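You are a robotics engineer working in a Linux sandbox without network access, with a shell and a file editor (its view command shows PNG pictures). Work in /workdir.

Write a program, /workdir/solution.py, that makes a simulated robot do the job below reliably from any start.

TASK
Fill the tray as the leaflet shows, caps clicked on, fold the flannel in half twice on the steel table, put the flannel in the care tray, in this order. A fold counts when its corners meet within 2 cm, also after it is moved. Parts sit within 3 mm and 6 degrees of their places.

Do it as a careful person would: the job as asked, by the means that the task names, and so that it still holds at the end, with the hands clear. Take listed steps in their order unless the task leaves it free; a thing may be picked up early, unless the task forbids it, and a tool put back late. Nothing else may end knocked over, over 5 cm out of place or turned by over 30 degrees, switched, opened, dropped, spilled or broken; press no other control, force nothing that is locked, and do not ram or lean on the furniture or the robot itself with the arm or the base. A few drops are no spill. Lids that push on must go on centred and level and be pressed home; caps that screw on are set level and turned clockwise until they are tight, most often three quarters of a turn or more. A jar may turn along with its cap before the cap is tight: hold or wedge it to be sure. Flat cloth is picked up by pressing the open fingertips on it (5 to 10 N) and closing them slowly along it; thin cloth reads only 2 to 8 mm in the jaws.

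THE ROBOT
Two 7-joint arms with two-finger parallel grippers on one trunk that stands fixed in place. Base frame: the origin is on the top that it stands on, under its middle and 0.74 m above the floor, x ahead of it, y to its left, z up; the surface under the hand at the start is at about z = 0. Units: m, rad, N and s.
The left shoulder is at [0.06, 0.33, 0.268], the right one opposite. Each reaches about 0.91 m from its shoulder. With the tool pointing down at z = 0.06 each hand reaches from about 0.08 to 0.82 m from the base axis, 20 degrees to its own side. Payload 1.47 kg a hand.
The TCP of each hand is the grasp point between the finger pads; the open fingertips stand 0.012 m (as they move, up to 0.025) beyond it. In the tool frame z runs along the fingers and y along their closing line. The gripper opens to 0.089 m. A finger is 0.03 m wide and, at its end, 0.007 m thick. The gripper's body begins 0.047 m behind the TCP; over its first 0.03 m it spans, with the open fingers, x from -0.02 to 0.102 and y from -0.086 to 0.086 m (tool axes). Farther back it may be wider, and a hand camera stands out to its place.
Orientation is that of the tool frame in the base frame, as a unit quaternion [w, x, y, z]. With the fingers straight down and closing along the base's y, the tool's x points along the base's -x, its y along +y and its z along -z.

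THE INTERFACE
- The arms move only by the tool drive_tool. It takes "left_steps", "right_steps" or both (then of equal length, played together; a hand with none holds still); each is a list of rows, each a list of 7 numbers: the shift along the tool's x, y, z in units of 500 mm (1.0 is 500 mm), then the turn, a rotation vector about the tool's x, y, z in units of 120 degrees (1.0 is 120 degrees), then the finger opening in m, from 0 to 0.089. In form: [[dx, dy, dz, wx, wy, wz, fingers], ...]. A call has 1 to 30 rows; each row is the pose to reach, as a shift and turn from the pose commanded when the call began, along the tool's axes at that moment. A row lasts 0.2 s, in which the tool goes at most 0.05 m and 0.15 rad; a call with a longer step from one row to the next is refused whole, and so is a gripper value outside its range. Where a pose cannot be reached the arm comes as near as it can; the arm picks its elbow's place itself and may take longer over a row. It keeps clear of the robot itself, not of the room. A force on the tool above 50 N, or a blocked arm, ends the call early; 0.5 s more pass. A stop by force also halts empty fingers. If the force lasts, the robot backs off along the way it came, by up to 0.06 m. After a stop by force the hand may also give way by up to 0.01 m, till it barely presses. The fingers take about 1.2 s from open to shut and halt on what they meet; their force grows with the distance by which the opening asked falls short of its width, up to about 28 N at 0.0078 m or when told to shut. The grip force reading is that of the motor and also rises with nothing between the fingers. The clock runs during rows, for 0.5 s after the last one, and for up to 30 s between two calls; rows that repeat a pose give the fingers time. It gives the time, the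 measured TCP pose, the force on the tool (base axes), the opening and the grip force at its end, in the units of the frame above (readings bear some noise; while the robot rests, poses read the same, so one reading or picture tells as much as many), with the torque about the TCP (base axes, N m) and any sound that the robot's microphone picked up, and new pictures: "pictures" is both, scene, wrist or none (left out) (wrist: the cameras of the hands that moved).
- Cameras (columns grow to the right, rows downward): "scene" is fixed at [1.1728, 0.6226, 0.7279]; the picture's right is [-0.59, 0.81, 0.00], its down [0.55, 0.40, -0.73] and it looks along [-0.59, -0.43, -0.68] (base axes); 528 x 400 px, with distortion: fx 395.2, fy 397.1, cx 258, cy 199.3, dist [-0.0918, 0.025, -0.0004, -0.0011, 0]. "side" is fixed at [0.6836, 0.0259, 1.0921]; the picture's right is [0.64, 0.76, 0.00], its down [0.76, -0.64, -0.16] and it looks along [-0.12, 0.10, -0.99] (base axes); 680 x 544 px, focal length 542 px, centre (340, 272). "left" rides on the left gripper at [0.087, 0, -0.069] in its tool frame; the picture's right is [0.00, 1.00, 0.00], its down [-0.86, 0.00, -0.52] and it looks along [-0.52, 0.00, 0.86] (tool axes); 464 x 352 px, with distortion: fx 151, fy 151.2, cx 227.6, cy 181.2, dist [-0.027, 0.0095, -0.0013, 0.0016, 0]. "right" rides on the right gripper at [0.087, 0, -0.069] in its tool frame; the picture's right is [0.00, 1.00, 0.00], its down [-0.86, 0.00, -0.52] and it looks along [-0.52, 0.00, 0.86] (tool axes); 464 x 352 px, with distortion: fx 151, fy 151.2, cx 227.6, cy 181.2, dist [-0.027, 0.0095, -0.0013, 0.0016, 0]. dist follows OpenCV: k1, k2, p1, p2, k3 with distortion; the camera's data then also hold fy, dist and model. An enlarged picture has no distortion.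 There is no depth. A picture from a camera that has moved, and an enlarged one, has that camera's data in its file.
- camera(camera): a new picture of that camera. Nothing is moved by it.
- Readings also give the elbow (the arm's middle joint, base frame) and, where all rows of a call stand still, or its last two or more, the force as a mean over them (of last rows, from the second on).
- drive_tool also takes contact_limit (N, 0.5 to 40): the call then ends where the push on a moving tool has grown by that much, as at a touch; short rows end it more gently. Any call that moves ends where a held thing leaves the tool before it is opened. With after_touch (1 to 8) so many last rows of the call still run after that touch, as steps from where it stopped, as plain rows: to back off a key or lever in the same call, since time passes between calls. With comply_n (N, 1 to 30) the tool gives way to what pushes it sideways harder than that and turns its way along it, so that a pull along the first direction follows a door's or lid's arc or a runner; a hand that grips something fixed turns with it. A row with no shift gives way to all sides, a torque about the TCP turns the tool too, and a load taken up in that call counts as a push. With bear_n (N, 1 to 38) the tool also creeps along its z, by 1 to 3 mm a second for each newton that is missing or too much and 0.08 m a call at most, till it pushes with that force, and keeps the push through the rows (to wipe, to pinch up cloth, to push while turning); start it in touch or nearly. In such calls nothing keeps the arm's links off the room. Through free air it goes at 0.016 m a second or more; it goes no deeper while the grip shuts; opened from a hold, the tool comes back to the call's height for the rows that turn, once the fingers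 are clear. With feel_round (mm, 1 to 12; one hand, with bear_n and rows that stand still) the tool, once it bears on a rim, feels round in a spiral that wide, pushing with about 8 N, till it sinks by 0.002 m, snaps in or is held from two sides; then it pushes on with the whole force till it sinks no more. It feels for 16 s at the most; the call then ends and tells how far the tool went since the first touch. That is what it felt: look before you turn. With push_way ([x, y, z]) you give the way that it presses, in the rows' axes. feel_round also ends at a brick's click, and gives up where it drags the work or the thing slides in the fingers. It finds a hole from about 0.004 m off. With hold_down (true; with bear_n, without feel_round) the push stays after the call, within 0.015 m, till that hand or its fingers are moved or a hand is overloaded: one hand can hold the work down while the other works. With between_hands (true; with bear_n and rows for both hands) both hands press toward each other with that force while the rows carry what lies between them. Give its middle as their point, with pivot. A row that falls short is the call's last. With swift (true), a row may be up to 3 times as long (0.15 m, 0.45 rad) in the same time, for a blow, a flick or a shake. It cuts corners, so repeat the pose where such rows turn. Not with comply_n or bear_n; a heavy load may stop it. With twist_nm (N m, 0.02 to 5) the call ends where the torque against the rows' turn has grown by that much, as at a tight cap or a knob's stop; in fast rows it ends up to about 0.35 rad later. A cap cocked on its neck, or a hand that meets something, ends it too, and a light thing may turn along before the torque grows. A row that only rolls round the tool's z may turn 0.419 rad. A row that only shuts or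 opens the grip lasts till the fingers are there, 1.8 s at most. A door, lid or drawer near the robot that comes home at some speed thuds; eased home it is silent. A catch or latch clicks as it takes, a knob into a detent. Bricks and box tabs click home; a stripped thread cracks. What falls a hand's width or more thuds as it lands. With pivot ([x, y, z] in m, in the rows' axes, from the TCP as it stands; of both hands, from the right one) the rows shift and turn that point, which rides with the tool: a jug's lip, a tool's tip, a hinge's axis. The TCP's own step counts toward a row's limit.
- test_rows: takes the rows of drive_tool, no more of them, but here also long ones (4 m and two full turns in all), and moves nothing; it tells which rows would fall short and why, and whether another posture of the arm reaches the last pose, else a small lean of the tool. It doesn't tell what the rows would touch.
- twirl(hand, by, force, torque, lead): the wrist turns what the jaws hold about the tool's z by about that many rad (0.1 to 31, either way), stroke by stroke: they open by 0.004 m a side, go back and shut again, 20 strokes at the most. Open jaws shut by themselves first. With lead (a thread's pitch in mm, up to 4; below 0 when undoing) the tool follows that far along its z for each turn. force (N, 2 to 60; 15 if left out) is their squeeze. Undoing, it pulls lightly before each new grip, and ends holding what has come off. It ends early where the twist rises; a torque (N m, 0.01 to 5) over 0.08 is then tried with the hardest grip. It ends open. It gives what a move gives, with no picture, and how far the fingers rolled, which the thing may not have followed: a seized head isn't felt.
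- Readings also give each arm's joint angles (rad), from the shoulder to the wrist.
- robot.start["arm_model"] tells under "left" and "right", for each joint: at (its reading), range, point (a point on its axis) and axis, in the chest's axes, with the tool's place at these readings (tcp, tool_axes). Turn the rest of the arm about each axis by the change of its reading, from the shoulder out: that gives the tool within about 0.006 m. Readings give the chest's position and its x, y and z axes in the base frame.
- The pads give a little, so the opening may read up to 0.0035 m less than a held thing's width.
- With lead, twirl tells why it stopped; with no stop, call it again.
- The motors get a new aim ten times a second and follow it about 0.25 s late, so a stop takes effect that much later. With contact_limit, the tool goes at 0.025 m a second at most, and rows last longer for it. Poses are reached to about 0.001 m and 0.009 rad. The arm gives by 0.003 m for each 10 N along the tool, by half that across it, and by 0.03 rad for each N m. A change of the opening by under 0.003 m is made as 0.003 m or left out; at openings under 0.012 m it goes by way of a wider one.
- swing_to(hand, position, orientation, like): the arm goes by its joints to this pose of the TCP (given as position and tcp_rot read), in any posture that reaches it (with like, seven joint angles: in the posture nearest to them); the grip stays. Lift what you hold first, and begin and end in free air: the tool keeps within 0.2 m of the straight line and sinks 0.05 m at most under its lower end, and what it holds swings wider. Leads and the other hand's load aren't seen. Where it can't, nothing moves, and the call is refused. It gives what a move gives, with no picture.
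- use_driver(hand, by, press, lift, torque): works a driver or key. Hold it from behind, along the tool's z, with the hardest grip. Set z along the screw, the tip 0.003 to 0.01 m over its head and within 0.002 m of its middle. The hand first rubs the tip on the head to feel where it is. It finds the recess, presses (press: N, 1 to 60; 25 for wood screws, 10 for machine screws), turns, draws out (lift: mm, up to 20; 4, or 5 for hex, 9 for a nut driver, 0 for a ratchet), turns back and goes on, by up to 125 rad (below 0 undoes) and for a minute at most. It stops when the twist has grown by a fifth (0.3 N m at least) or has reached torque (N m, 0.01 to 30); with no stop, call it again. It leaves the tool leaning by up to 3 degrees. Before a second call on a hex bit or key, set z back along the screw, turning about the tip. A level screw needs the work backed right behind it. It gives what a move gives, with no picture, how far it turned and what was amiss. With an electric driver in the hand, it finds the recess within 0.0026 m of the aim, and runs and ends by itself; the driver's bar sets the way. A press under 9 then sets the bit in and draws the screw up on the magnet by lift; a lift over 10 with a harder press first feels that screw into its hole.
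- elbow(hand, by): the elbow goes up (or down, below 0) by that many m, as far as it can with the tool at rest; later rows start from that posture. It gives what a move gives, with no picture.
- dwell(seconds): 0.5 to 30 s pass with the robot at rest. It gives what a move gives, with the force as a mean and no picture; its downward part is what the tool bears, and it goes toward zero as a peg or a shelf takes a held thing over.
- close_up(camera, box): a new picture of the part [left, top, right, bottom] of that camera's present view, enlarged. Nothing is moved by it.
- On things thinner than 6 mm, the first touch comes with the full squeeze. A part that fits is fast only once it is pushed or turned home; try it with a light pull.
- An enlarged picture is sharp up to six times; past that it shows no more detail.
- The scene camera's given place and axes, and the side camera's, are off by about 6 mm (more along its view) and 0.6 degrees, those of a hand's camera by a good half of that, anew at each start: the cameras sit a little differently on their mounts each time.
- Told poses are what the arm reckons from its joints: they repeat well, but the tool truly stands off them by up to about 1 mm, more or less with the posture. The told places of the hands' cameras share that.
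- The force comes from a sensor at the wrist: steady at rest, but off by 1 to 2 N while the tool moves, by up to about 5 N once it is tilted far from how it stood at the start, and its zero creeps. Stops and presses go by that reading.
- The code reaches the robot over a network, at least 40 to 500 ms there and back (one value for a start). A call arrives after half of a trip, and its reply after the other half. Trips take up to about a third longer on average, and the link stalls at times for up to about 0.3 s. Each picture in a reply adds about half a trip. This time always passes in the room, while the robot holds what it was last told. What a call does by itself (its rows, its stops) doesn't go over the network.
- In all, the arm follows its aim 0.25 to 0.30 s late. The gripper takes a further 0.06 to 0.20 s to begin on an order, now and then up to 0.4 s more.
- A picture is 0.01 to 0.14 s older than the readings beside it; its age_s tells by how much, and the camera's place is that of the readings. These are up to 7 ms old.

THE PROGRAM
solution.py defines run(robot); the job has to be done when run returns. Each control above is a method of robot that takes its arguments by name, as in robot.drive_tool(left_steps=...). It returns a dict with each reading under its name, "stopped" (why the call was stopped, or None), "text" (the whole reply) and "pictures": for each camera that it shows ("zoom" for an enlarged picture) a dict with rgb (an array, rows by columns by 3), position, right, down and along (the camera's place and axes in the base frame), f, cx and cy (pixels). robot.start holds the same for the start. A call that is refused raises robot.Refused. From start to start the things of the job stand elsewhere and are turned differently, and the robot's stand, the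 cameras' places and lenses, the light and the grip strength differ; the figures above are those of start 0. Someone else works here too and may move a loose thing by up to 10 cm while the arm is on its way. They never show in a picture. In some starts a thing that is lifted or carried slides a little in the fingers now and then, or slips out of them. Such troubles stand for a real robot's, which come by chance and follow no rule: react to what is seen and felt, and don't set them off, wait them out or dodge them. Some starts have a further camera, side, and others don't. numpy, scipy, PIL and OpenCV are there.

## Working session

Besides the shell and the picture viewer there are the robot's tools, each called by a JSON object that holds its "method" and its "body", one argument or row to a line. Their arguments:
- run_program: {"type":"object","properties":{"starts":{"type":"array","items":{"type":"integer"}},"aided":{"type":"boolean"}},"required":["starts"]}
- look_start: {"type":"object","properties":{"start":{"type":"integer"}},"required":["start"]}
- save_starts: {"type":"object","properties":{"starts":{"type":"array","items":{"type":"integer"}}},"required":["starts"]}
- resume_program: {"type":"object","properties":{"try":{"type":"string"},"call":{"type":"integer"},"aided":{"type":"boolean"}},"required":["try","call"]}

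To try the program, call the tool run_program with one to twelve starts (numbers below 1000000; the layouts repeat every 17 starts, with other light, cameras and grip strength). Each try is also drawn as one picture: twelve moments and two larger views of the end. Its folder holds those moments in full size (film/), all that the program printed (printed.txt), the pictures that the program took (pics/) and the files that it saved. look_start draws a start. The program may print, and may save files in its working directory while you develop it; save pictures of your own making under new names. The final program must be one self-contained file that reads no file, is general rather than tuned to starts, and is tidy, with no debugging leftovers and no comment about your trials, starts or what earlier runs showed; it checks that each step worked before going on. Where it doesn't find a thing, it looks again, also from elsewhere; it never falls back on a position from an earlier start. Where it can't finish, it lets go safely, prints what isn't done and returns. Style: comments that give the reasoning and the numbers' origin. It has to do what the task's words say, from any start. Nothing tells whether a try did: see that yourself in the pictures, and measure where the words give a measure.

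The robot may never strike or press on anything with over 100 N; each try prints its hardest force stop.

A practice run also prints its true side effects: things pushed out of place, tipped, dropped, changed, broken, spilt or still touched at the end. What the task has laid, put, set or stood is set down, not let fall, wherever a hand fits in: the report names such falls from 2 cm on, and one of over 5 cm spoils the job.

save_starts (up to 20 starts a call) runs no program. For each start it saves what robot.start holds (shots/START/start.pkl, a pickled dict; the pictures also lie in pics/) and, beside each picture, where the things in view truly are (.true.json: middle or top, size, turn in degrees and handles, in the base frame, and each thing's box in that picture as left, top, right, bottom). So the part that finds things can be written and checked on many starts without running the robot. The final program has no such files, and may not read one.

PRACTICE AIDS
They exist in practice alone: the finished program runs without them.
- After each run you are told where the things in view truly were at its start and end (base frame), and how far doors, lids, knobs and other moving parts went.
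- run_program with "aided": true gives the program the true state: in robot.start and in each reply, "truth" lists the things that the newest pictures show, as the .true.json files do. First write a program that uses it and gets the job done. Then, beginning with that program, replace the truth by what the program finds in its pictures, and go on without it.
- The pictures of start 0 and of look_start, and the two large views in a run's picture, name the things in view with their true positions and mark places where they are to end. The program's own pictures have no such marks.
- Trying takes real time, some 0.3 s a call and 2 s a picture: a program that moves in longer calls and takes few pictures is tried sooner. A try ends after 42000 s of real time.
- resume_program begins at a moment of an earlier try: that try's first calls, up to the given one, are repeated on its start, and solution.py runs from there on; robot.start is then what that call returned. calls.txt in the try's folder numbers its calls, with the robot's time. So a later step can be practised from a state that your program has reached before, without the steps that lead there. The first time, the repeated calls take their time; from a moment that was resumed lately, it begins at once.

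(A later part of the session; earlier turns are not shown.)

```bash
cd /workdir/w; cat src/f_tray.py src/z_run.py
```

```text
# ---------------------------------------------------------------- filling the tray

WRIST_TURN = rad(160)  # the last joint turns 175 degrees each way
SQUEEZE = 0.008  # asking this much under a width gives the whole grip force
PAD = 0.015  # half a finger's width
TIGHT = -0.003  # the hand's model is this much too big
STEEPEST, FLATTEST = rad(-25), rad(76)  # beyond these pitches the camera or the wrist meets the table


@dataclass
class Stance:
    """A pose of the left hand at a part; the hand comes down aside of it by that vector."""
    position: np.ndarray
    yaw: float
    pitch: float
    merit: float = 0.0
    opening: float = KEEP
    room: float = 0.0
    aside: np.ndarray = field(default_factory=lambda: np.zeros(3))

    def pose(self, shift=0.0, opening=KEEP):
        return [*(self.position + shift), self.yaw, self.pitch, 0, opening]


def stances_round(point, in_tool, pitch, turns=span(WRIST_TURN, rad(5))):
    """The stances, all round, that bring a point of the tool frame to this point."""
    return [Stance(point - tool_axes(yaw, pitch) @ in_tool, yaw, pitch, -0.01 * abs(pitch))
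            for yaw in azimuth("left", point) + turns]


class Filler:
    """Puts the bottles in their sockets and the caps on the bottles, with the left hand."""

    def __init__(self, arms, eyes, scene, pilot, scout):
        self.arms, self.eyes, self.scene, self.pilot, self.scout = arms, eyes, scene, pilot, scout
        self.hold = None  # the held part, with its base and axis in the tool frame

    def fill(self):
        """Bottles first, then caps.  After a setback the others go first, which also makes room."""
        scene = self.scene
        # Working outward, the camera looks over sockets that are still empty.
        outward = way(scene.tray.yaw) @ way(azimuth("left", scene.tray.socket("white")))
        setbacks = dict.fromkeys(sorted(PARTS, key=lambda part: outward * SOCKET_X[part.colour]), 0)
        upset = False
        while setbacks:
            part = min(setbacks, key=lambda part: (part.kind, setbacks[part]))
            if setbacks[part] > 4:
                raise Trouble(f"the {part} could not be placed")
            try:
                if upset:
                    self.free_hand()
                    self.scout.sort_out(self.scout.find_tray())
                    upset = False
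                self.bring(part, setbacks[part])
                del setbacks[part]
            except Trouble as trouble:
                print(f"Setback with the {part}: {trouble}")
                setbacks[part] += 1
                upset = True

    def bring(self, part, again):
        """Put a part in its place; again counts the setbacks with it, and each of them asks for more room."""
        scene, name = self.scene, str(part)
        self.arms.heard.clear()
        if not (again and self.is_home(part)):
            if again or name not in scene.loose or not scene.loose[name].upright:
                self.scout.search(part)
            # What has fallen may need nudges, a move to a roomy place and up to two quarter turns.
            for _ in range(7):
                if again and self.plan_grasp(scene.loose[name]).room < TIGHT + 0.002 * (again - 1):
                    self.nudge(name)
                elif self.pick(name).upright:
                    break
                else:
                    self.set_down()
                self.scout.search(part)
            else:
                raise Trouble("it will not stand up in the clear")
            self.insert(part)
            if not self.is_home(part, self.arms.pose("left")[3:5]):
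                raise Trouble("it is not in its place")
        scene.loose.pop(name, None)
        scene.placed.append(part)

    def choose(self, part, stances, openings, ignore=(), mind_cloth=True):
        """The best of these stances at a part, with the best of these openings."""
        others = self.scene.others(part, *ignore)
        foot, now = circle(part.base, part.radius)[0][::4], self.arms.pose("left")[3]
        options = []
        for stance in stances:
            axes, toward = tool_axes(stance.yaw, stance.pitch), azimuth("left", stance.position)
            yaw = nearest_turn(stance.yaw, toward)
            if abs(yaw - toward) > WRIST_TURN or not all(reachable("left", stance.position + z * UP, axes) for z in (0, 0.12)):
                continue
            screened = hidden(foot, stance.position + axes @ CAMERA_AT + 0.03 * UP, others).mean()
            for opening in openings:
                room = self.scene.room(stance.position + hand_points(opening) @ axes.T, others, mind_cloth)
                # Room counts up to 12 mm; a wide opening, a clear view and a short turn count for less.
                merit = (stance.merit + min(room, 0.012) + 0.4 * opening - 0.004 * screened
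                         - 0.0005 * (abs(yaw - now) + abs(yaw - toward)))
                options.append((merit - (room < 0), replace(stance, yaw=yaw, opening=opening, room=room)))
        if not options:
            raise Trouble("its place is out of reach")
        return best(options)[1]

    def plan_grasp(self, part):
        """How to take a part; the pads are to hold it in the way that it will be put down."""
        scene, tip = self.scene, tip_length(2 * part.radius)
        openings = 2 * (part.radius + np.array([0.011, 0.007, 0.004]))
        # A bottle is taken high enough for the fingertips to stay over the deck, a cap just over its rim.
        grip = DECK_Z - SEAT_Z + 0.009 if part.kind == "bottle" else 0.004
        stances = []
        if part.upright:
            for pitch in rad([0, 10, 20, 30]):
                # A leaning finger has a lower corner, and the part is taken toward that corner.
                on_tips = np.array([-PAD * np.sin(pitch), 0, tip])
                stances += stances_round(part.base + (grip + 0.009 * np.sin(pitch)) * UP, on_tips, pitch)
        else:
            # Pitching the hand up turns whatever points to the camera's side upward.  Only a
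            # grasp that leans the other way leaves enough pitch for a quarter turn.
            lying = part.axis[2] > -0.7
            length, depth = (part.height / 2, part.radius) if lying else (part.radius, part.height / 2)
            yaws = heading(part.axis) + rad(np.add.outer([0, 180], [-8, 0, 8])) if lying else span(np.pi, rad(10))
            for yaw in yaws.ravel():
                forward = not lying or way(yaw) @ part.axis[:2] > 0
                for pitch in rad([-20, -15, 0, 15, 30]):
                    point = part.middle + at_height((max(grip, PAD + 0.002) - length) * forward * way(yaw),
                                                    0.0015 + PAD * abs(np.sin(pitch)) - depth)
                    skew = abs(across(way(yaw)) @ part.axis[:2])
                    stances.append(Stance(point - tip * tool_axes(yaw, pitch)[:, 2], yaw, pitch,
                                          0.015 * (forward and pitch < 0) - 0.03 * skew - 0.002 * abs(pitch)))
        on_table = part.upright and part.base[2] < 0.003
        stance = self.choose(part, stances, openings, mind_cloth=on_table)
        cloth = scene.heap.data[scene.heap.query_ball_point(part.base[:2], 0.06)]
        if stance.room < 0 and on_table and len(cloth):
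            # The flannel's edge lies over it: reach in under that from the side, with the pads' edges.
            away = at_height(unit(part.base[:2] - cloth.mean(0)), 0)
            stances = [replace(stance, position=stance.position + 0.006 * away, aside=0.035 * away,
                               merit=stance.merit + 0.005 * way(stance.yaw) @ away[:2])
                       for stance in stances if abs(way(stance.yaw) @ away[:2]) > 0.98]
            stance = self.choose(part, stances, openings[1:], mind_cloth=False)
        return stance

    def nudge(self, name):
        """Drag a part, with the fingertips astride it, from where they cannot get round it."""
        scene, part = self.scene, self.scene.loose[name]
        core = at_height(np.linspace(part.base, part.top, 3), max(part.middle[2], 0.02))
        shift = max(at_height(0.04 * way(span(np.pi, rad(15))), 0), key=lambda shift: sum(
            scene.room(core + share * shift, scene.others(part)) for share in (0.3, 0.6, 1)))
        crown = part.middle + (part.radius if abs(part.axis[2]) < 0.7 else part.height / 2) * UP
        stances = [replace(stance, merit=stance.merit + 0.005 * abs(way(stance.yaw) @ part.axis[:2]))
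                   for pitch in rad([0, -15, 15, 30])
                   for stance in stances_round(crown, np.array([0, 0, tip_length(0)]), pitch)]
        stance = self.choose(part, stances, [part.radius], mind_cloth=False)
        if stance.room < TIGHT - 0.01:
            raise Trouble("there is no room for the hand")
        self.pilot.travel("left", stance.pose(0.015 * UP, stance.opening))
        self.sink(0.025, 3)
        self.sink(0.001, 4)
        self.arms.to("left", stance.position + shift, step=0.005, contact_limit=8)
        scene.loose[name] = part.moved((self.arms.position("left") - stance.position) * [1, 1, 0])

    def confirm(self, part, *rivals):
        """Look at the part under the hand once more, for it may have been moved."""
        view = self.eyes.close([part.base, part.top], 0.03)
        seen = self.scout.recognise([part, *rivals], [view], 0.014, turns=() if abs(part.axis[2]) > 0.7 else [UP])
        if seen is None:
            raise Trouble("it is not as it was seen")
        self.scene.loose[str(part)] = seen
        return seen

    def pick(self, name):
        """Take a loose part, and give it as it stood or lay."""
        arms, scene = self.arms, self.scene
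        for _ in range(3):
            part = scene.loose[name]
            stance = self.plan_grasp(part)
            if stance.room < TIGHT:
                raise Trouble("there is no room for the hand")
            # The fingertips wait over the tallest loose thing.
            tallest = max(DECK_Z, *(max(other.top[2], other.base[2], 2 * other.radius) for other in scene.loose.values()))
            hover = stance.aside + max(tallest + 0.04 - stance.position[2], 0.02) * UP
            self.pilot.travel("left", stance.pose(hover, stance.opening), then=[stance.pose()])
            seen = self.confirm(part, part.flipped())
            if np.linalg.norm(seen.middle - part.middle) < 0.005 and seen.axis @ part.axis > 0:
                break
        else:
            raise Trouble("it does not keep still")
        stance.position = stance.position + seen.middle - part.middle
        arms.move({"left": [stance.pose(shift) for shift in (hover, stance.aside, 0)]}, step=0.005, contact_limit=6)
        if np.linalg.norm(arms.position("left") - stance.position) > 0.004:
            raise Trouble("the hand met something")
        part, seen = seen, self.confirm(seen)
        shift = seen.middle - part.middle
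        if abs(shift[:2] @ across(way(stance.yaw))) > 0.006:
            raise Trouble("it has moved")
        if np.linalg.norm(shift) > 0.002:
            arms.move({"left": [stance.pose(shift)]}, step=0.005, contact_limit=6)
        arms.fingers(["left"], 2 * part.radius - SQUEEZE)
        axes = arms.axes("left")
        # The pads bring the part to their middle.
        self.hold = replace(part, base=(seen.base - arms.position("left")) @ axes * [1, 0, 1],
                            axis=unit(seen.axis @ axes * [1, 0, 1]))
        del scene.loose[name]
        if not self.holding():
            raise Trouble("the fingers did not get it")
        if stance.aside.any():
            arms.move({"left": [stance.pose(stance.aside + 0.002 * UP)]}, step=0.01)
        return seen

    def holding(self):
        return self.hold is not None and abs(self.arms.width("left") - 2 * self.hold.radius) < 0.005

    def carried(self):
        axes = self.arms.axes("left")
        return replace(self.hold, base=self.arms.position("left") + axes @ self.hold.base, axis=axes @ self.hold.axis)

    def upright_pitch(self):
        """The pitch at which the held part stands upright."""
        return np.arctan2(self.hold.axis[0], -self.hold.axis[2])

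    def carry(self, stance, rise):
        """Take the held part to this height over a stance, slowly and no higher than the things on the way ask."""
        ends = [circle(end, self.hold.radius, self.hold.axis)[0][::4] for end in (self.hold.base, self.hold.top)]
        body = np.concatenate([hand_points(2 * self.hold.radius), *ends])
        swept = np.concatenate([at_height(pose, 0) + body @ tool_axes(*pose[3:6]).T
                                for pose in self.arms.rows({"left": [stance.pose()]}, 0.01)["left"]])
        over = next((z for z in np.arange(self.arms.position("left")[2] + 0.015, 0.2, 0.01)
                     if self.scene.room(swept + (z - 0.01) * UP, self.scene.others()) > 0.012), 0.2)
        if abs(stance.pitch - self.arms.pose("left")[4]) > rad(10):
            over = max(over, TRAVEL_Z + 0.03)
        self.pilot.travel("left", stance.pose(rise * UP), over, [stance.pose()], step=0.03)

    def check_hold(self, *points):
        """See how the part sits in the fingers now; it can slide and tip between the pads."""
        part, position, axes = self.carried(), self.arms.position("left"), self.arms.axes("left")
        view = self.eyes.close([part.base, part.top, *points], 0.035)
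        match, seen = part.slid(view, 0.006, [self.scene.tray], axes)
        if match < 0.32:
            match, seen = best([(match, seen), part.slid(view, 0.016, [self.scene.tray], axes)])
        if match < 0.24 or not self.holding():
            raise Trouble("it is not to be seen in the fingers")
        self.hold = replace(seen, base=(seen.base - position) @ axes, axis=seen.axis @ axes)
        return view

    def sink(self, depth, force, step=0.002):
        """Straight down by up to this depth, till the push reaches the force."""
        return self.arms.to("left", z=self.arms.position("left")[2] - depth, step=step, contact_limit=force)

    def let_go(self, opening):
        self.arms.fingers(["left"], opening)
        self.hold = None
        self.arms.to("left", z=self.arms.position("left")[2] + 0.03, step=0.015)

    def insert(self, part):
        """Bring the held part into its socket or onto its bottle's neck, and let go once it is down."""
        arms, scene = self.arms, self.scene
        bottle = Part(part.colour, "bottle")
        depth = DECK_Z - SEAT_Z if part.kind == "bottle" else bottle.height - SIZES[part.colour][3]
        # A cap that is on its neck rests 3 mm high till it is pressed.
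        slack = depth / 2 if part.kind == "bottle" else 0.0048
        for attempt in range(5):
            seat = scene.seat(part)
            stances = stances_round(seat.base, self.hold.base, self.upright_pitch())
            stance = self.choose(seat, stances, [2 * part.radius + 0.01], [bottle], mind_cloth=False)
            if stance.room < TIGHT:
                raise Trouble("there is no room for the hand")
            self.carry(stance, depth + 0.02)
            view = self.check_hold(scene.tray.socket(part.colour))
            held = self.carried()
            if not self.scout.follow_tray(view, [held]):
                self.scout.find_tray()
                continue
            if held.axis[2] < np.cos(rad(2.5)):
                continue
            # Socket and neck leave about 1 mm of play, so both ends are taken from the same picture.
            screens = [held, *scene.others(bottle)]
            mouth = (sight(view, scene.tray.ring(part.colour), screens) if part.kind == "bottle"
                     else scene.seat(bottle).sight(view, [scene.tray, *screens]))
            goal = scene.seat(part).base + fit([mouth], 0.003)[0]
            for _ in range(2):
                target = arms.position("left") + goal + (depth + 0.003) * UP - self.carried().base
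                arms.to("left", target, target[2], step=0.02)
            # A firmer push takes it over the mouth's edge.  Feeling round drags the tray, and comes last.
            for force, feel in ((4, False), (10, False), (6, True))[:2 if attempt < 2 else 3]:
                if feel:
                    arms.call("drive_tool", left_steps=[[0, 0, 0, 0, 0, 0, arms.opening["left"]]] * 5, bear_n=8,
                              feel_round=3, push_way=(-UP @ arms.axes("left")).tolist())
                self.sink(max(self.carried().base[2] - goal[2], 0) + 0.002, force)
                if self.holding() and self.carried().base[2] - goal[2] < slack:
                    return self.let_go(stance.opening)
        raise Trouble("it does not go in")

    def is_home(self, part, turn=None):
        """Whether the part is seen in its place and, if it is a cap, is or gets clicked on."""
        scene = self.scene
        seat = scene.seat(part)
        # From straight above, a ring would pass for a bottle's shoulder.
        pose = self.scout.station(seat.base[:2] + 0.09 * across(way(scene.tray.yaw)), TRAVEL_Z + 0.01)
        if turn is not None:
            pose = [*self.arms.position("left")[:2], TRAVEL_Z + 0.01, *turn, 0, KEEP]
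        self.pilot.travel("left", pose)
        view = self.eyes.close(seat.middle, 0.09)
        self.scout.follow_tray(view, [seat])
        screens = [scene.tray, *scene.others(part, Part(part.colour, "bottle"))]
        match, seen = scene.seat(part).fitted([view], 0.004, screens, np.eye(3))
        top = view.sample(view.colours[part.colour if part.kind == "cap" else "white"], circle(seen.top, 0.004)[0])
        if match.mean() < 0.28 or min(seen.tint([view], screens), top.mean()) < 0.3:
            return False
        return part.kind == "bottle" or "snap" in self.arms.heard or self.press(scene.seat(part))

    def press(self, cap):
        """Press a cap home with the shut fingertips, for between the pads it would only slide."""
        arms = self.arms
        stances = [stance for pitch in rad([0, 10, 20]) for stance in
                   stances_round(cap.top, np.array([-PAD * (pitch > 0), 0, tip_length(0)]), pitch)]
        stance = self.choose(cap, stances, [0.0], [Part(cap.colour, "bottle")], mind_cloth=False)
        arms.fingers(["left"], 0)
        self.pilot.travel("left", stance.pose(0.008 * UP))
        for force in (33, 40, 40, 0):
            self.sink(0.02, 3)
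            proud = arms.position("left")[2] - stance.position[2]
            # A bare neck is 8 mm lower than a cap.  The arm gives by 12 mm under 40 N.
            if proud > -0.004 and force:
                self.sink(0.02, force)
            arms.move({"left": [stance.pose(0.008 * UP)]}, step=0.02)
            if proud < -0.004 or "snap" in arms.heard:
                return proud > -0.004
        if proud > 0.002:
            raise Trouble("it does not click")
        return True

    def set_down(self):
        """Put the held part on a roomy spot of the table, as nearly upright as the hand can turn it."""
        arms, scene = self.arms, self.scene
        arms.to("left", z=max(arms.position("left")[2], TRAVEL_Z + 0.02), step=0.03)
        self.check_hold()
        part = self.hold
        pitches = nearest_turn(self.upright_pitch() + rad(np.array([0, -90, 90, 180])), 0)
        # A part that is let go at a lean of 8 degrees rights itself.
        pitch = next(np.clip(pitch, STEEPEST, FLATTEST) for pitch in pitches if STEEPEST < pitch < FLATTEST + rad(8))
        lean = abs(np.cos(pitch - self.upright_pitch()))
        opening = 2 * part.radius + 0.016
        # Its middle comes down to this height, or the last few mm short of it where a finger is lower.
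        height = max(lean * part.height / 2 + (1 - lean) * part.radius,
                     ((part.middle - hand_points(opening)) @ tool_axes(0, pitch)[2]).max() - 0.002)
        # From the side, the wrist keeps its usual bend however far the hand is pitched.
        turns, stances = rad(np.array([-120, -100, -80, 80, 100, 120])), []
        for distance, turn in grid(np.arange(0.34, 0.7, 0.03), rad(np.arange(-70, 40, 4))):
            xy = SHOULDER["left"][:2] + distance * way(turn)
            # To take it from any side again, the camera needs 0.12 of room.
            room = min(scene.room(at_height([xy], 0.031), scene.others()), scene.tray.distance(at_height(xy, 0.02)), 0.12)
            if scene.table.to_own(xy)[1] > 0.09 and scene.leaflet.to_own(xy)[1] < -0.08 and not scene.ground(xy) and room > 0.055:
                for stance in stances_round(at_height(xy, height + 0.003), part.middle, pitch, turns):
                    # The wrist, too, is to stay well off the leaflet, the mast and the other arm.
                    wrist = stance.position - 0.3 * tool_axes(stance.yaw, pitch)[:, 2]
                    if scene.leaflet.to_own(wrist)[1] < -0.1 and scene.table.to_own(wrist)[0] > 0.1:
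                        stances.append(replace(stance, merit=0.1 * room - 0.02 * abs(distance - 0.5)))
        stance = self.choose(self.carried(), stances, [opening])
        if stance.room < TIGHT:
            raise Trouble("there is no room to put it down")
        self.carry(stance, 0.015)
        self.check_hold()
        self.sink(self.carried().middle[2] - height + 0.003, 3)
        scene.loose[str(part)] = self.carried()
        self.let_go(stance.opening)

    def free_hand(self):
        """After a setback, put down what the hand still holds."""
        arms = self.arms
        if self.holding():
            self.set_down()
        else:
            self.let_go(min(max(arms.opening["left"], arms.width("left") + 0.01), WIDE))
        arms.to("left", z=max(arms.position("left")[2], TRAVEL_Z))
        arms.fingers(["left"], WIDE)


# ---------------------------------------------------------------- the job


def run(robot):
    arms, scene = Arms(robot), Scene()
    eyes, pilot = Eyes(arms), Pilot(arms, scene)
    scout = Scout(arms, eyes, scene, pilot)
    filler, folder = (worker(arms, eyes, scene, pilot, scout) for worker in (Filler, Folder))
    try:
        arms.move({"left": [[KEEP, KEEP, SURVEY_Z + 0.02, KEEP, KEEP, KEEP, WIDE]],
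                   "right": [[KEEP, KEEP, ASIDE["right"][2], KEEP, KEEP, KEEP, KEEP]]})
        arms.move({"right": [ASIDE["right"]]})
        scout.take_stock()
        filler.fill()
        folder.fold_and_stow()
        print("Done: the tray is filled and the folded flannel lies in it.")
    except Trouble as trouble:
        undone = [f"placing the {part}" for part in PARTS if part not in scene.placed]
        print(f"Stopped: {trouble}.  Not done: {', '.join(undone + ['folding and stowing the flannel'])}.")
        with suppress(Trouble):
            filler.free_hand() if filler.hold else folder.put_back()
        with suppress(Trouble):
            if filler.holding():
                # With no better place for it, the part is let down where it is.
                filler.sink(arms.position("left")[2], 3, 0.005)
                filler.let_go(WIDE)
```

```bash
cd /workdir/w; cat src/e_pilot.py src/d_tscene.py src/g_shape.py
```

```text
# ---------------------------------------------------------------- getting about

TRAVEL_Z = 0.145  # the fingertips clear the tallest capped bottle by 2 cm
SWING_Z = 0.21  # a change of posture may dip the tool by 5 cm
# Where each hand is out of the other's way, and the right one out of the pictures.
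ASIDE = {"left": np.array([0.58, 0.32, 0.33, rad(-30), 0, 0, WIDE]), "right": np.array([0.3, -0.56, 0.3, rad(20), 0, 0, 0.06])}
TWISTS = (-0.8, -0.4, 0.0, 0.4, 0.8)
# Balls (x, y, z, radius) that fill out the mast between the arms, and a hand in its tool frame.
MAST = np.r_[[[0, 0, 0.03, 0.05], [0, 0, 0.07, 0.045]], np.linspace([-0.01, 0, 0.11, 0.025], [-0.13, 0, 0.6, 0.025], 15)]
HAND_BALLS = np.concatenate([grid([0], [-0.04, 0.04], [0], [0.025]), grid([0], [-0.05, 0, 0.05], [-0.07, -0.12], [0.038]),
                             grid([0.075], [0], [-0.075], [0.035]), grid([0], [0], [-0.17, -0.22], [0.048])])


class Pilot:
    """Takes a hand from place to place over the things, and minds its elbow.

    The upper arm's twist creeps with every trip of the hand.  Left alone, the
    elbow would end up in the leaflet or down on the table.
    """

    def __init__(self, arms, scene):
        self.arms, self.scene = arms, scene

    def strain(self, hand, course):
        """How awkward a run of joint angles is: 0 is easy, 1 is worth a change of posture."""
        course = np.array(course)
        strain = 4 * max(0, np.abs(course[:, 2]).max() - 0.9) + 4 * max(0, np.abs(course[:, 6]).max() - 2.85)
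        strain += 4 * max(0, np.abs(course[:, 4]).max() - 1.3)
        gap = 0.03
        for joints in course[::2]:
            _, _, points, axes = self.arms.links(hand, joints)
            upper = np.outer([0, 0.2, 0.4, 0.7, 1], points[2] - SHOULDER[hand]) + SHOULDER[hand]
            # The links are 0.047 in radius; the first third of the upper arm runs 0.062 aside.
            body = np.concatenate([upper, upper[:3] - 0.062 * axes[1], np.linspace(points[3], points[4], 4)])
            gap = min(gap, body[:, 2].min() - 0.16)
            if self.scene.leaflet:
                gap = min(gap, self.scene.leaflet.distance(body).min() - 0.047)
        return strain + (0.03 - gap) / 0.005

    def ease(self, hand, path):
        """Take the posture, here in free air, in which the path ahead is easiest."""
        arms = self.arms
        now = self.strain(hand, arms.foresee(hand, arms.joints(hand), path))
        if now < 1:
            return
        postures = [arms.twisted(hand, arms.pose(hand), twist) for twist in TWISTS]
        strains = [self.strain(hand, arms.foresee(hand, joints, path)) + 0.2 * abs(joints[2]) for joints in postures]
        for index in np.argsort(strains):
            if strains[index] > now - 0.6:
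                return
            if arms.position(hand)[2] < SWING_Z - 0.01:
                arms.to(hand, z=SWING_Z)
            if arms.swing(hand, arms.twisted(hand, arms.pose(hand), TWISTS[index])):
                return

    def balls(self, hand, pose):
        """Middles and radii of balls that fill out the hand, the wrist, the forearm and the shoulder at a pose."""
        _, _, points, _ = self.arms.links(hand, self.arms.twisted(hand, pose, 0.0))
        middles = np.concatenate([pose[:3] + HAND_BALLS[:, :3] @ tool_axes(*pose[3:6]).T,
                                  np.linspace(points[3], points[4], 6), points[5:],
                                  at_height([SHOULDER[hand]] * 4, [0.04, 0.12, 0.2, 0.28])])
        return np.c_[middles, np.r_[HAND_BALLS[:, 3], [0.05] * 8, [0.07] * 4]]

    def apart(self, poses):
        """The least gap between the two arms, and from them to the mast, at a pose for each hand."""
        left, right = (self.balls(hand, np.array(poses[hand])) for hand in HANDS)
        return min((cdist(some[:, :3], others[:, :3]) - some[:, 3:] - others[:, 3]).min()
                   for some, others in ((left, right), (left, MAST), (right, MAST)))

    def route(self, hand, pose, over):
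        """Up to a height, across and down to the pose."""
        start, goal, shoulder = self.arms.pose(hand), np.array(pose, float), SHOULDER[hand][:2]
        clear = np.r_[start[:2], max(start[2], min(over, TRAVEL_Z)), start[3:]]
        start[2] = max(start[2], over, goal[2])
        goal[2] = max(over, goal[2])
        path = [start, goal]
        # Turned round with a steep pitch, the wrist would go through straight.
        if max(abs(start[4]), abs(goal[4])) > rad(35):
            path[1:1] = [np.r_[end[:4], 0, end[5:]] for end in path]
        # Close by its shoulder the arm would fold up, so the way bends round that.
        middle = (start[:2] + goal[:2]) / 2 - shoulder
        if np.linalg.norm(middle) < 0.22:
            path.insert(len(path) // 2, np.r_[shoulder + 0.25 * unit(middle), (start + goal)[2:4] / 2, 0, 0, KEEP])
        for point in path:
            # A stretched arm can only be higher if it is drawn in.
            while np.linalg.norm(point[:2] - shoulder) > 0.55 and not reachable(hand, point[:3], tool_axes(*point[3:6])):
                point[:2] -= 0.01 * unit(point[:2] - shoulder)
        return [clear, *path, pose]

    def travel(self, hand, pose, over=TRAVEL_Z, then=(), step=0.045):
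        """Go to a pose over the things; then is the path that is meant to follow."""
        self.ease(hand, self.route(hand, pose, over) + list(then))
        self.arms.move({hand: self.route(hand, pose, over)}, step)

# ---------------------------------------------------------------- finding the things

CELL = 0.004
AREA = np.stack(np.meshgrid(np.arange(-0.1, 1.1, CELL), np.arange(-0.45, 0.9, CELL), indexing="ij"), -1)


def overhead(views, image, points):
    """For each point, the mean of an image (a function of the view) over the views that show it."""
    shown = np.array([view.shows(points) for view in views])
    values = np.array([view.sample(image(view), points) for view in views])
    return (values * shown).sum(0) / np.maximum(shown.sum(0), 1)


def contrast(view, image, more, less, limit):
    """By how much the image is higher at some points than at their partners, counted up to a limit."""
    rise = np.clip(view.sample(image, more) - view.sample(image, less), -limit, limit)
    return np.mean(rise * view.shows(more) * view.shows(less), -1)


class Heap(cKDTree):
    """The cells of the table that the flannel covers."""

    def distance(self, points):
        """The gap to it; it lies up to 0.06 high."""
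        return np.maximum(self.query(points[..., :2], distance_upper_bound=0.1)[0] - CELL, points[..., 2] - 0.06)

    def holds(self, points):
        return (self.distance(points) < 0) & (points[..., 2] < 0.033)


class Scene:
    """What is known of the things on the table."""

    def __init__(self):
        self.table = self.tray = self.leaflet = self.heap = None
        self.tray_tone = None  # the tray's colour in this light, which sets it off from the flannel
        self.loose = {}  # by name, the parts that were found and are still to be placed
        self.placed = []  # the parts in the tray

    def seat(self, part):
        """The part as it is to stand in the tray."""
        shoulder = SIZES[part.colour][3] if part.kind == "cap" else 0
        return replace(part, base=self.tray.socket(part.colour, SEAT_Z + shoulder), axis=UP)

    def others(self, *parts):
        everything = [*self.loose.values(), *map(self.seat, self.placed)]
        return [other for other in everything if str(other) not in map(str, parts)]

    def room(self, points, others, mind_cloth=True):
        """The least gap between these points and the things; level tops may come four times as close."""
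        gaps = [4 * points[:, 2], self.tray.distance(points), self.leaflet.distance(points) - 0.02]
        gaps += [other.distance(points) for other in others]
        if mind_cloth:
            gaps.append(self.heap.distance(points))
        return np.min(gaps)

    def ground(self, xy):
        """The height of what a thing would lie on here."""
        low, high = self.tray.distance(np.array([[*xy, 0.0], [*xy, 0.02]]))
        return DECK_Z if high < 0 else FLOOR_Z if low < 0 else 0.0

    def find_table(self, views):
        """The table's free edge, about 45 degrees to the robot's right; the floor is yellower than the steel."""
        options = []
        warmths = [np.log((view.rgb[..., 0] + 3) / (view.rgb[..., 2] + 3)) for view in views]
        for yaw in rad(45) + span(rad(15), rad(0.5)):
            edges = np.outer(span(0.2, 0.002) - 0.4, across(way(yaw)))
            inner, outer = (Frame(np.zeros(2), yaw).to_base(grid(np.arange(0, 0.9, 0.01), [side], [0]))
                            + at_height(edges, 0)[:, None] for side in (0.006, -0.006))
            scores = sum(contrast(view, warmth, outer, inner, 0.2) for view, warmth in zip(views, warmths))
            options.append((scores.max(), Frame(edges[scores.argmax()], yaw)))
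        self.table = best(options)[1]

    def find_leaflet(self, views):
        """The leaflet is brighter than what lies round it, all along its outline."""
        places = grid(np.arange(0.1, 0.7, 0.015), np.arange(0.1, 0.8, 0.015), [0])
        options = []
        for yaw in self.table.yaw + span(rad(45), rad(3)):
            points, tangents = Leaflet(np.zeros(2), yaw).outline(0.04)
            inward = np.cross(np.cross(tangents[0], tangents[-1]), -tangents)
            inner, outer = (points + places[:, None] + depth * inward for depth in (0.011, -0.014))
            scores = sum(contrast(view, np.log(view.hsv[2] + 0.02), inner, outer, 0.4) for view in views)
            options.append((scores.max(), Leaflet(places[scores.argmax(), :2], yaw)))
        board = best(options)[1]
        match, self.leaflet = board.fitted([sight(view, board.outline(0.01)) for view in views], 0.02, 0.2)
        return match > 0.3

    def find_tray(self, views):
        """The tray is a green square with no green round it; its outline tells which way it faces."""
        green = overhead(views, lambda view: view.colours["green"], at_height(AREA, DECK_Z / 2)).astype(np.float32)
        cells = grid(span(0.22, CELL), span(0.22, CELL))
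        options = []
        for yaw in rad(np.arange(0, 90, 3)):
            out = np.abs(Frame(np.zeros(2), yaw).to_own(cells)).max(1).reshape(int(len(cells) ** 0.5), -1)
            scores = cv2.filter2D(green, -1, np.select([out < 0.128, out < 0.155], [1.0, -1.5]))
            options.append((scores.max(), Tray(AREA.reshape(-1, 2)[scores.argmax()], yaw)))
        square = best(options)[1]
        trays = [replace(square, yaw=square.yaw + rad(turn)) for turn in (0, 90, 180, 270)]
        match, tray = best(tray.fitted([sight(view, tray.outline()) for view in views], 0.03, 0.15) for tray in trays)
        if match > 0.22:
            self.tray = tray
        return match > 0.22

    def find_cloth(self, views):
        if self.tray_tone is None:
            floor = self.tray.to_base(grid(span(0.08, 0.01), span(0.08, 0.01), [FLOOR_Z]))
            self.tray_tone = np.median(overhead(views, lambda view: view.tones[1], floor))
        teal = largest_patch(overhead(views, lambda view: view.cloth(self.tray_tone), at_height(AREA, 0.02)) > 0.4, 5)
        self.heap = Heap(AREA[teal])

    def spots(self, part, views):
        """The likeliest places for a part: blobs of its colour on the table, clear of the leaflet."""
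        colour = overhead(views, lambda view: view.colours[part.colour], at_height(AREA, min(part.height / 2, 0.02)))
        blobs = gaussian_filter(colour, 0.008 / CELL) - gaussian_filter(colour, 0.025 / CELL)
        x, y = np.moveaxis(self.leaflet.to_own(AREA), -1, 0)
        # The table is 0.75 deep, and ends 1.05 beyond the mast.
        free = ((np.abs(x) > Leaflet.HALF) | (y < 0)) & (np.abs(self.table.to_own(AREA) - [0.52, 0.36]) < [0.5, 0.36]).all(-1)
        free &= np.abs(np.linalg.norm(AREA - SHOULDER["left"][:2], axis=-1) - 0.52) < 0.34
        peaks = free & (blobs == maximum_filter(blobs, 5)) & (blobs > 0.01)
        return AREA[peaks][np.argsort(-blobs[peaks])[:16 if part.colour == "white" else 5]]

    def guesses(self, part, views, axes):
        """(sureness, part) for each way that it might stand or lie at its likely places."""
        options = []
        for xy in self.spots(part, views):
            # Only what has fallen can be in the tray without having been placed.
            if len(axes) == 1 and self.ground(xy):
                continue
            for axis in axes:
                middle = at_height(xy, self.ground(xy) + (part.height / 2 if axis[2] else part.radius))
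                guess = replace(part, axis=axis, base=middle - part.height / 2 * axis)
                match, guess = guess.fitted(views, 0.018, finest=0.002)
                # A few outline points match by chance, so 40 misses are counted in.
                sureness = match.sum() / (len(match) + 40)
                options.append((sureness * min(1.0, guess.tint(views) / 0.45) if sureness > 0.1 else 0.0, guess))
        return options

    def assign(self, options, least, shunned):
        """Take the surest guesses first, for the parts not yet found, where nothing else is."""
        for sureness, guess in sorted(options, key=lambda option: -option[0]):
            taken = self.others() + [wrong for wrong in shunned if str(wrong) == str(guess)]
            if sureness > least and str(guess) not in self.loose and not any(map(guess.overlaps, taken)):
                self.loose[str(guess)] = guess


# ---------------------------------------------------------------- the flannel's shape

SIDE = 0.3  # of the spread flannel's outline, as measured
STRIDE = 0.002
MEET = 0.0225  # the corners have to meet within 2 cm; in the pictures that reads 2.5 mm more
# By the number of folds: the outline's length and width, the least and most that a side may be over that,
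# and how blunt a corner may be.  Corners that miss each other by 2 cm make a side 1 cm longer.
NEAT = {0: ((SIDE, SIDE), -0.012, 0.015, 0.009),
        1: ((SIDE, 0.148), -0.012, 0.016, 0.012),
        2: ((0.148, 0.148), -0.014, 0.02, 0.018)}


class Shape:
    """The flannel's outline on a level plane, as points that run round it to the left."""

    def __init__(self, view, image, xy, z):
        self.view = view
        steps = span(0.3, 0.001)
        cells = at_height(xy + grid(steps, steps).reshape(len(steps), -1, 2), z)
        shown = view.shows(cells)
        patch = largest_patch((view.sample(image, cells) > 0.5) & shown, 3)
        if patch.sum() < 1000:
            raise Trouble("the flannel is not to be seen")
        self.whole = not (maximum_filter(patch, 7) & ~shown).any()
        contour = cv2.findContours(patch.astype(np.uint8), cv2.RETR_EXTERNAL, cv2.CHAIN_APPROX_NONE)[0][0]
        self.area = cv2.contourArea(contour) * 1e-6
        points = gaussian_filter(cells[contour[:, 0, 1], contour[:, 0, 0], :2], (1.5, 0), mode="wrap")
        lengths = np.cumsum(np.linalg.norm(points - np.roll(points, 1, 0), axis=1))
        self.points = np.transpose([np.interp(np.arange(0, lengths[-1], STRIDE), lengths, values, period=lengths[-1])
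                                    for values in points.T])
        self.middle = (self.points.min(0) + self.points.max(0)) / 2

    def chords(self, reach):
        """From each point, the ways to the points this far back and ahead along the outline."""
        return [unit(np.roll(self.points, side * round(reach / STRIDE), 0) - self.points) for side in (1, -1)]

    def bend(self, reach):
        """How far the outline turns left at each point, taken over this reach."""
        back, ahead = self.chords(reach)
        return nearest_turn(heading(ahead.T) - heading(-back.T), 0)

    def inward(self, index):
        """The way that halves the corner at a point."""
        back, ahead = self.chords(0.03)
        return heading(across(ahead[index] - back[index]))

    @cached_property
    def tips(self):
        """By its point's number, how much each tip looks like a true corner (1) and not like a fold's end."""
        bends = [self.bend(reach) for reach in (0.012, 0.025, 0.05)]
        likeness = np.mean([np.minimum(bend / rad(full), 1) for bend, full in zip(bends, (70, 80, 90))], 0)
        peaks = (bends[1] == maximum_filter(bends[1], 25, mode="wrap")) & (bends[1] > rad(35))
        return {index: likeness[index] for index in np.flatnonzero(peaks)}

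    def run(self, first, second):
        """The numbers of the points from one to another."""
        return np.arange(first, first + (second - first) % len(self.points)) % len(self.points)

    def edge_likeness(self, first, second):
        """The outline from one corner to the next is as long as the flannel's side and has no notch: 0 at best."""
        run = self.run(first, second)
        notch = max(0, -self.bend(0.025)[run].min() - rad(15))
        return -abs(len(run) * STRIDE - SIDE) / 0.3 - 0.2 * notch

    def corners(self, yaw):
        """Where its four sides meet, round to the left from the hind right corner as seen along this heading."""
        turn = nearest_turn(rad(cv2.minAreaRect(self.points.astype(np.float32))[2]), yaw, np.pi / 2)
        ends = np.argmax(self.points @ Frame(np.zeros(2), turn).to_base(SQUARE).T, 0)
        lines = []
        for first, second in zip(ends, np.roll(ends, -1)):
            side = self.points[np.append(self.run(first, second), [second] * 2)]
            dx, dy, x, y = cv2.fitLine(side.astype(np.float32), cv2.DIST_L1, 0, 1e-4, 1e-3).ravel()
            lines.append([-dy, dx, dy * x - dx * y])
        meets = np.cross(np.roll(lines, 1, 0), lines)
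        return meets[:, :2] / np.where(meets[:, 2:] == 0, 1e-9, meets[:, 2:])

    def sides(self, yaw):
        corners = self.corners(yaw)
        return np.linalg.norm(np.roll(corners, -1, 0) - corners, axis=1)

    def is_folded(self, folds, yaw):
        """Whether it is the rectangle that so many neat folds make, the first of them along this heading."""
        size, least, most, blunt = NEAT[folds]
        excess = self.sides(yaw) - np.tile(size, 2)
        # A dog-ear shows as an outline that falls short of a corner.
        return least < excess.min() and excess.max() < most and cdist(self.corners(yaw), self.points).min(1).max() < blunt

    def hem(self, corner, outward, aside, z, clear, least):
        """How far in from a corner the top layer ends: there the shadow under its edge begins."""
        inward, side = np.arange(0.075, -0.008, -0.0005), np.arange(0, 0.025, 0.001)
        shade, steps = np.log(self.view.rgb + 8).mean(2), 0
        for slant in span(0.2, 0.05):
            cells = corner - np.add.outer(inward, slant * side)[..., None] * outward - np.outer(clear + side, aside)
            steps = np.maximum(steps, np.abs(gaussian_filter(self.view.sample(shade, at_height(cells, z)).mean(1), 2, order=1)))
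        first = np.argmax(np.append(steps[:-1] > least, True))
        return inward[first + steps[first:first + 8].argmax()]

    def mismatch(self, yaw, z, covered=()):
        """Of the twice folded flannel, how far the lower corners stand out from the top one, which is at this height."""
        corners = self.corners(yaw)
        outward = unit(corners[0] + corners[3] - corners[1] - corners[2])
        aside = across(outward)
        # The weave makes steps of 0.008 in the shade, the layer's end 0.04 and its side 0.02.
        short = self.hem(corners[0], outward, aside, z, 0.017, 0.022)
        narrow = self.hem(corners[0], aside, outward, z, short + 0.006, 0.014)
        ways = (self.points - corners[0]) @ np.array([outward, aside]).T + [short, narrow]
        # The outline rounds the corners off by 1.5 mm.
        seen = np.linalg.norm(ways[(ways > [-0.003, -0.012]).all(1)], axis=1).max(initial=0) + 0.0015
        top = corners[0] - short * outward - narrow * aside
        return max([seen, *(np.linalg.norm(upper - lower) for upper in (top, corners[0]) for lower in covered)])
```

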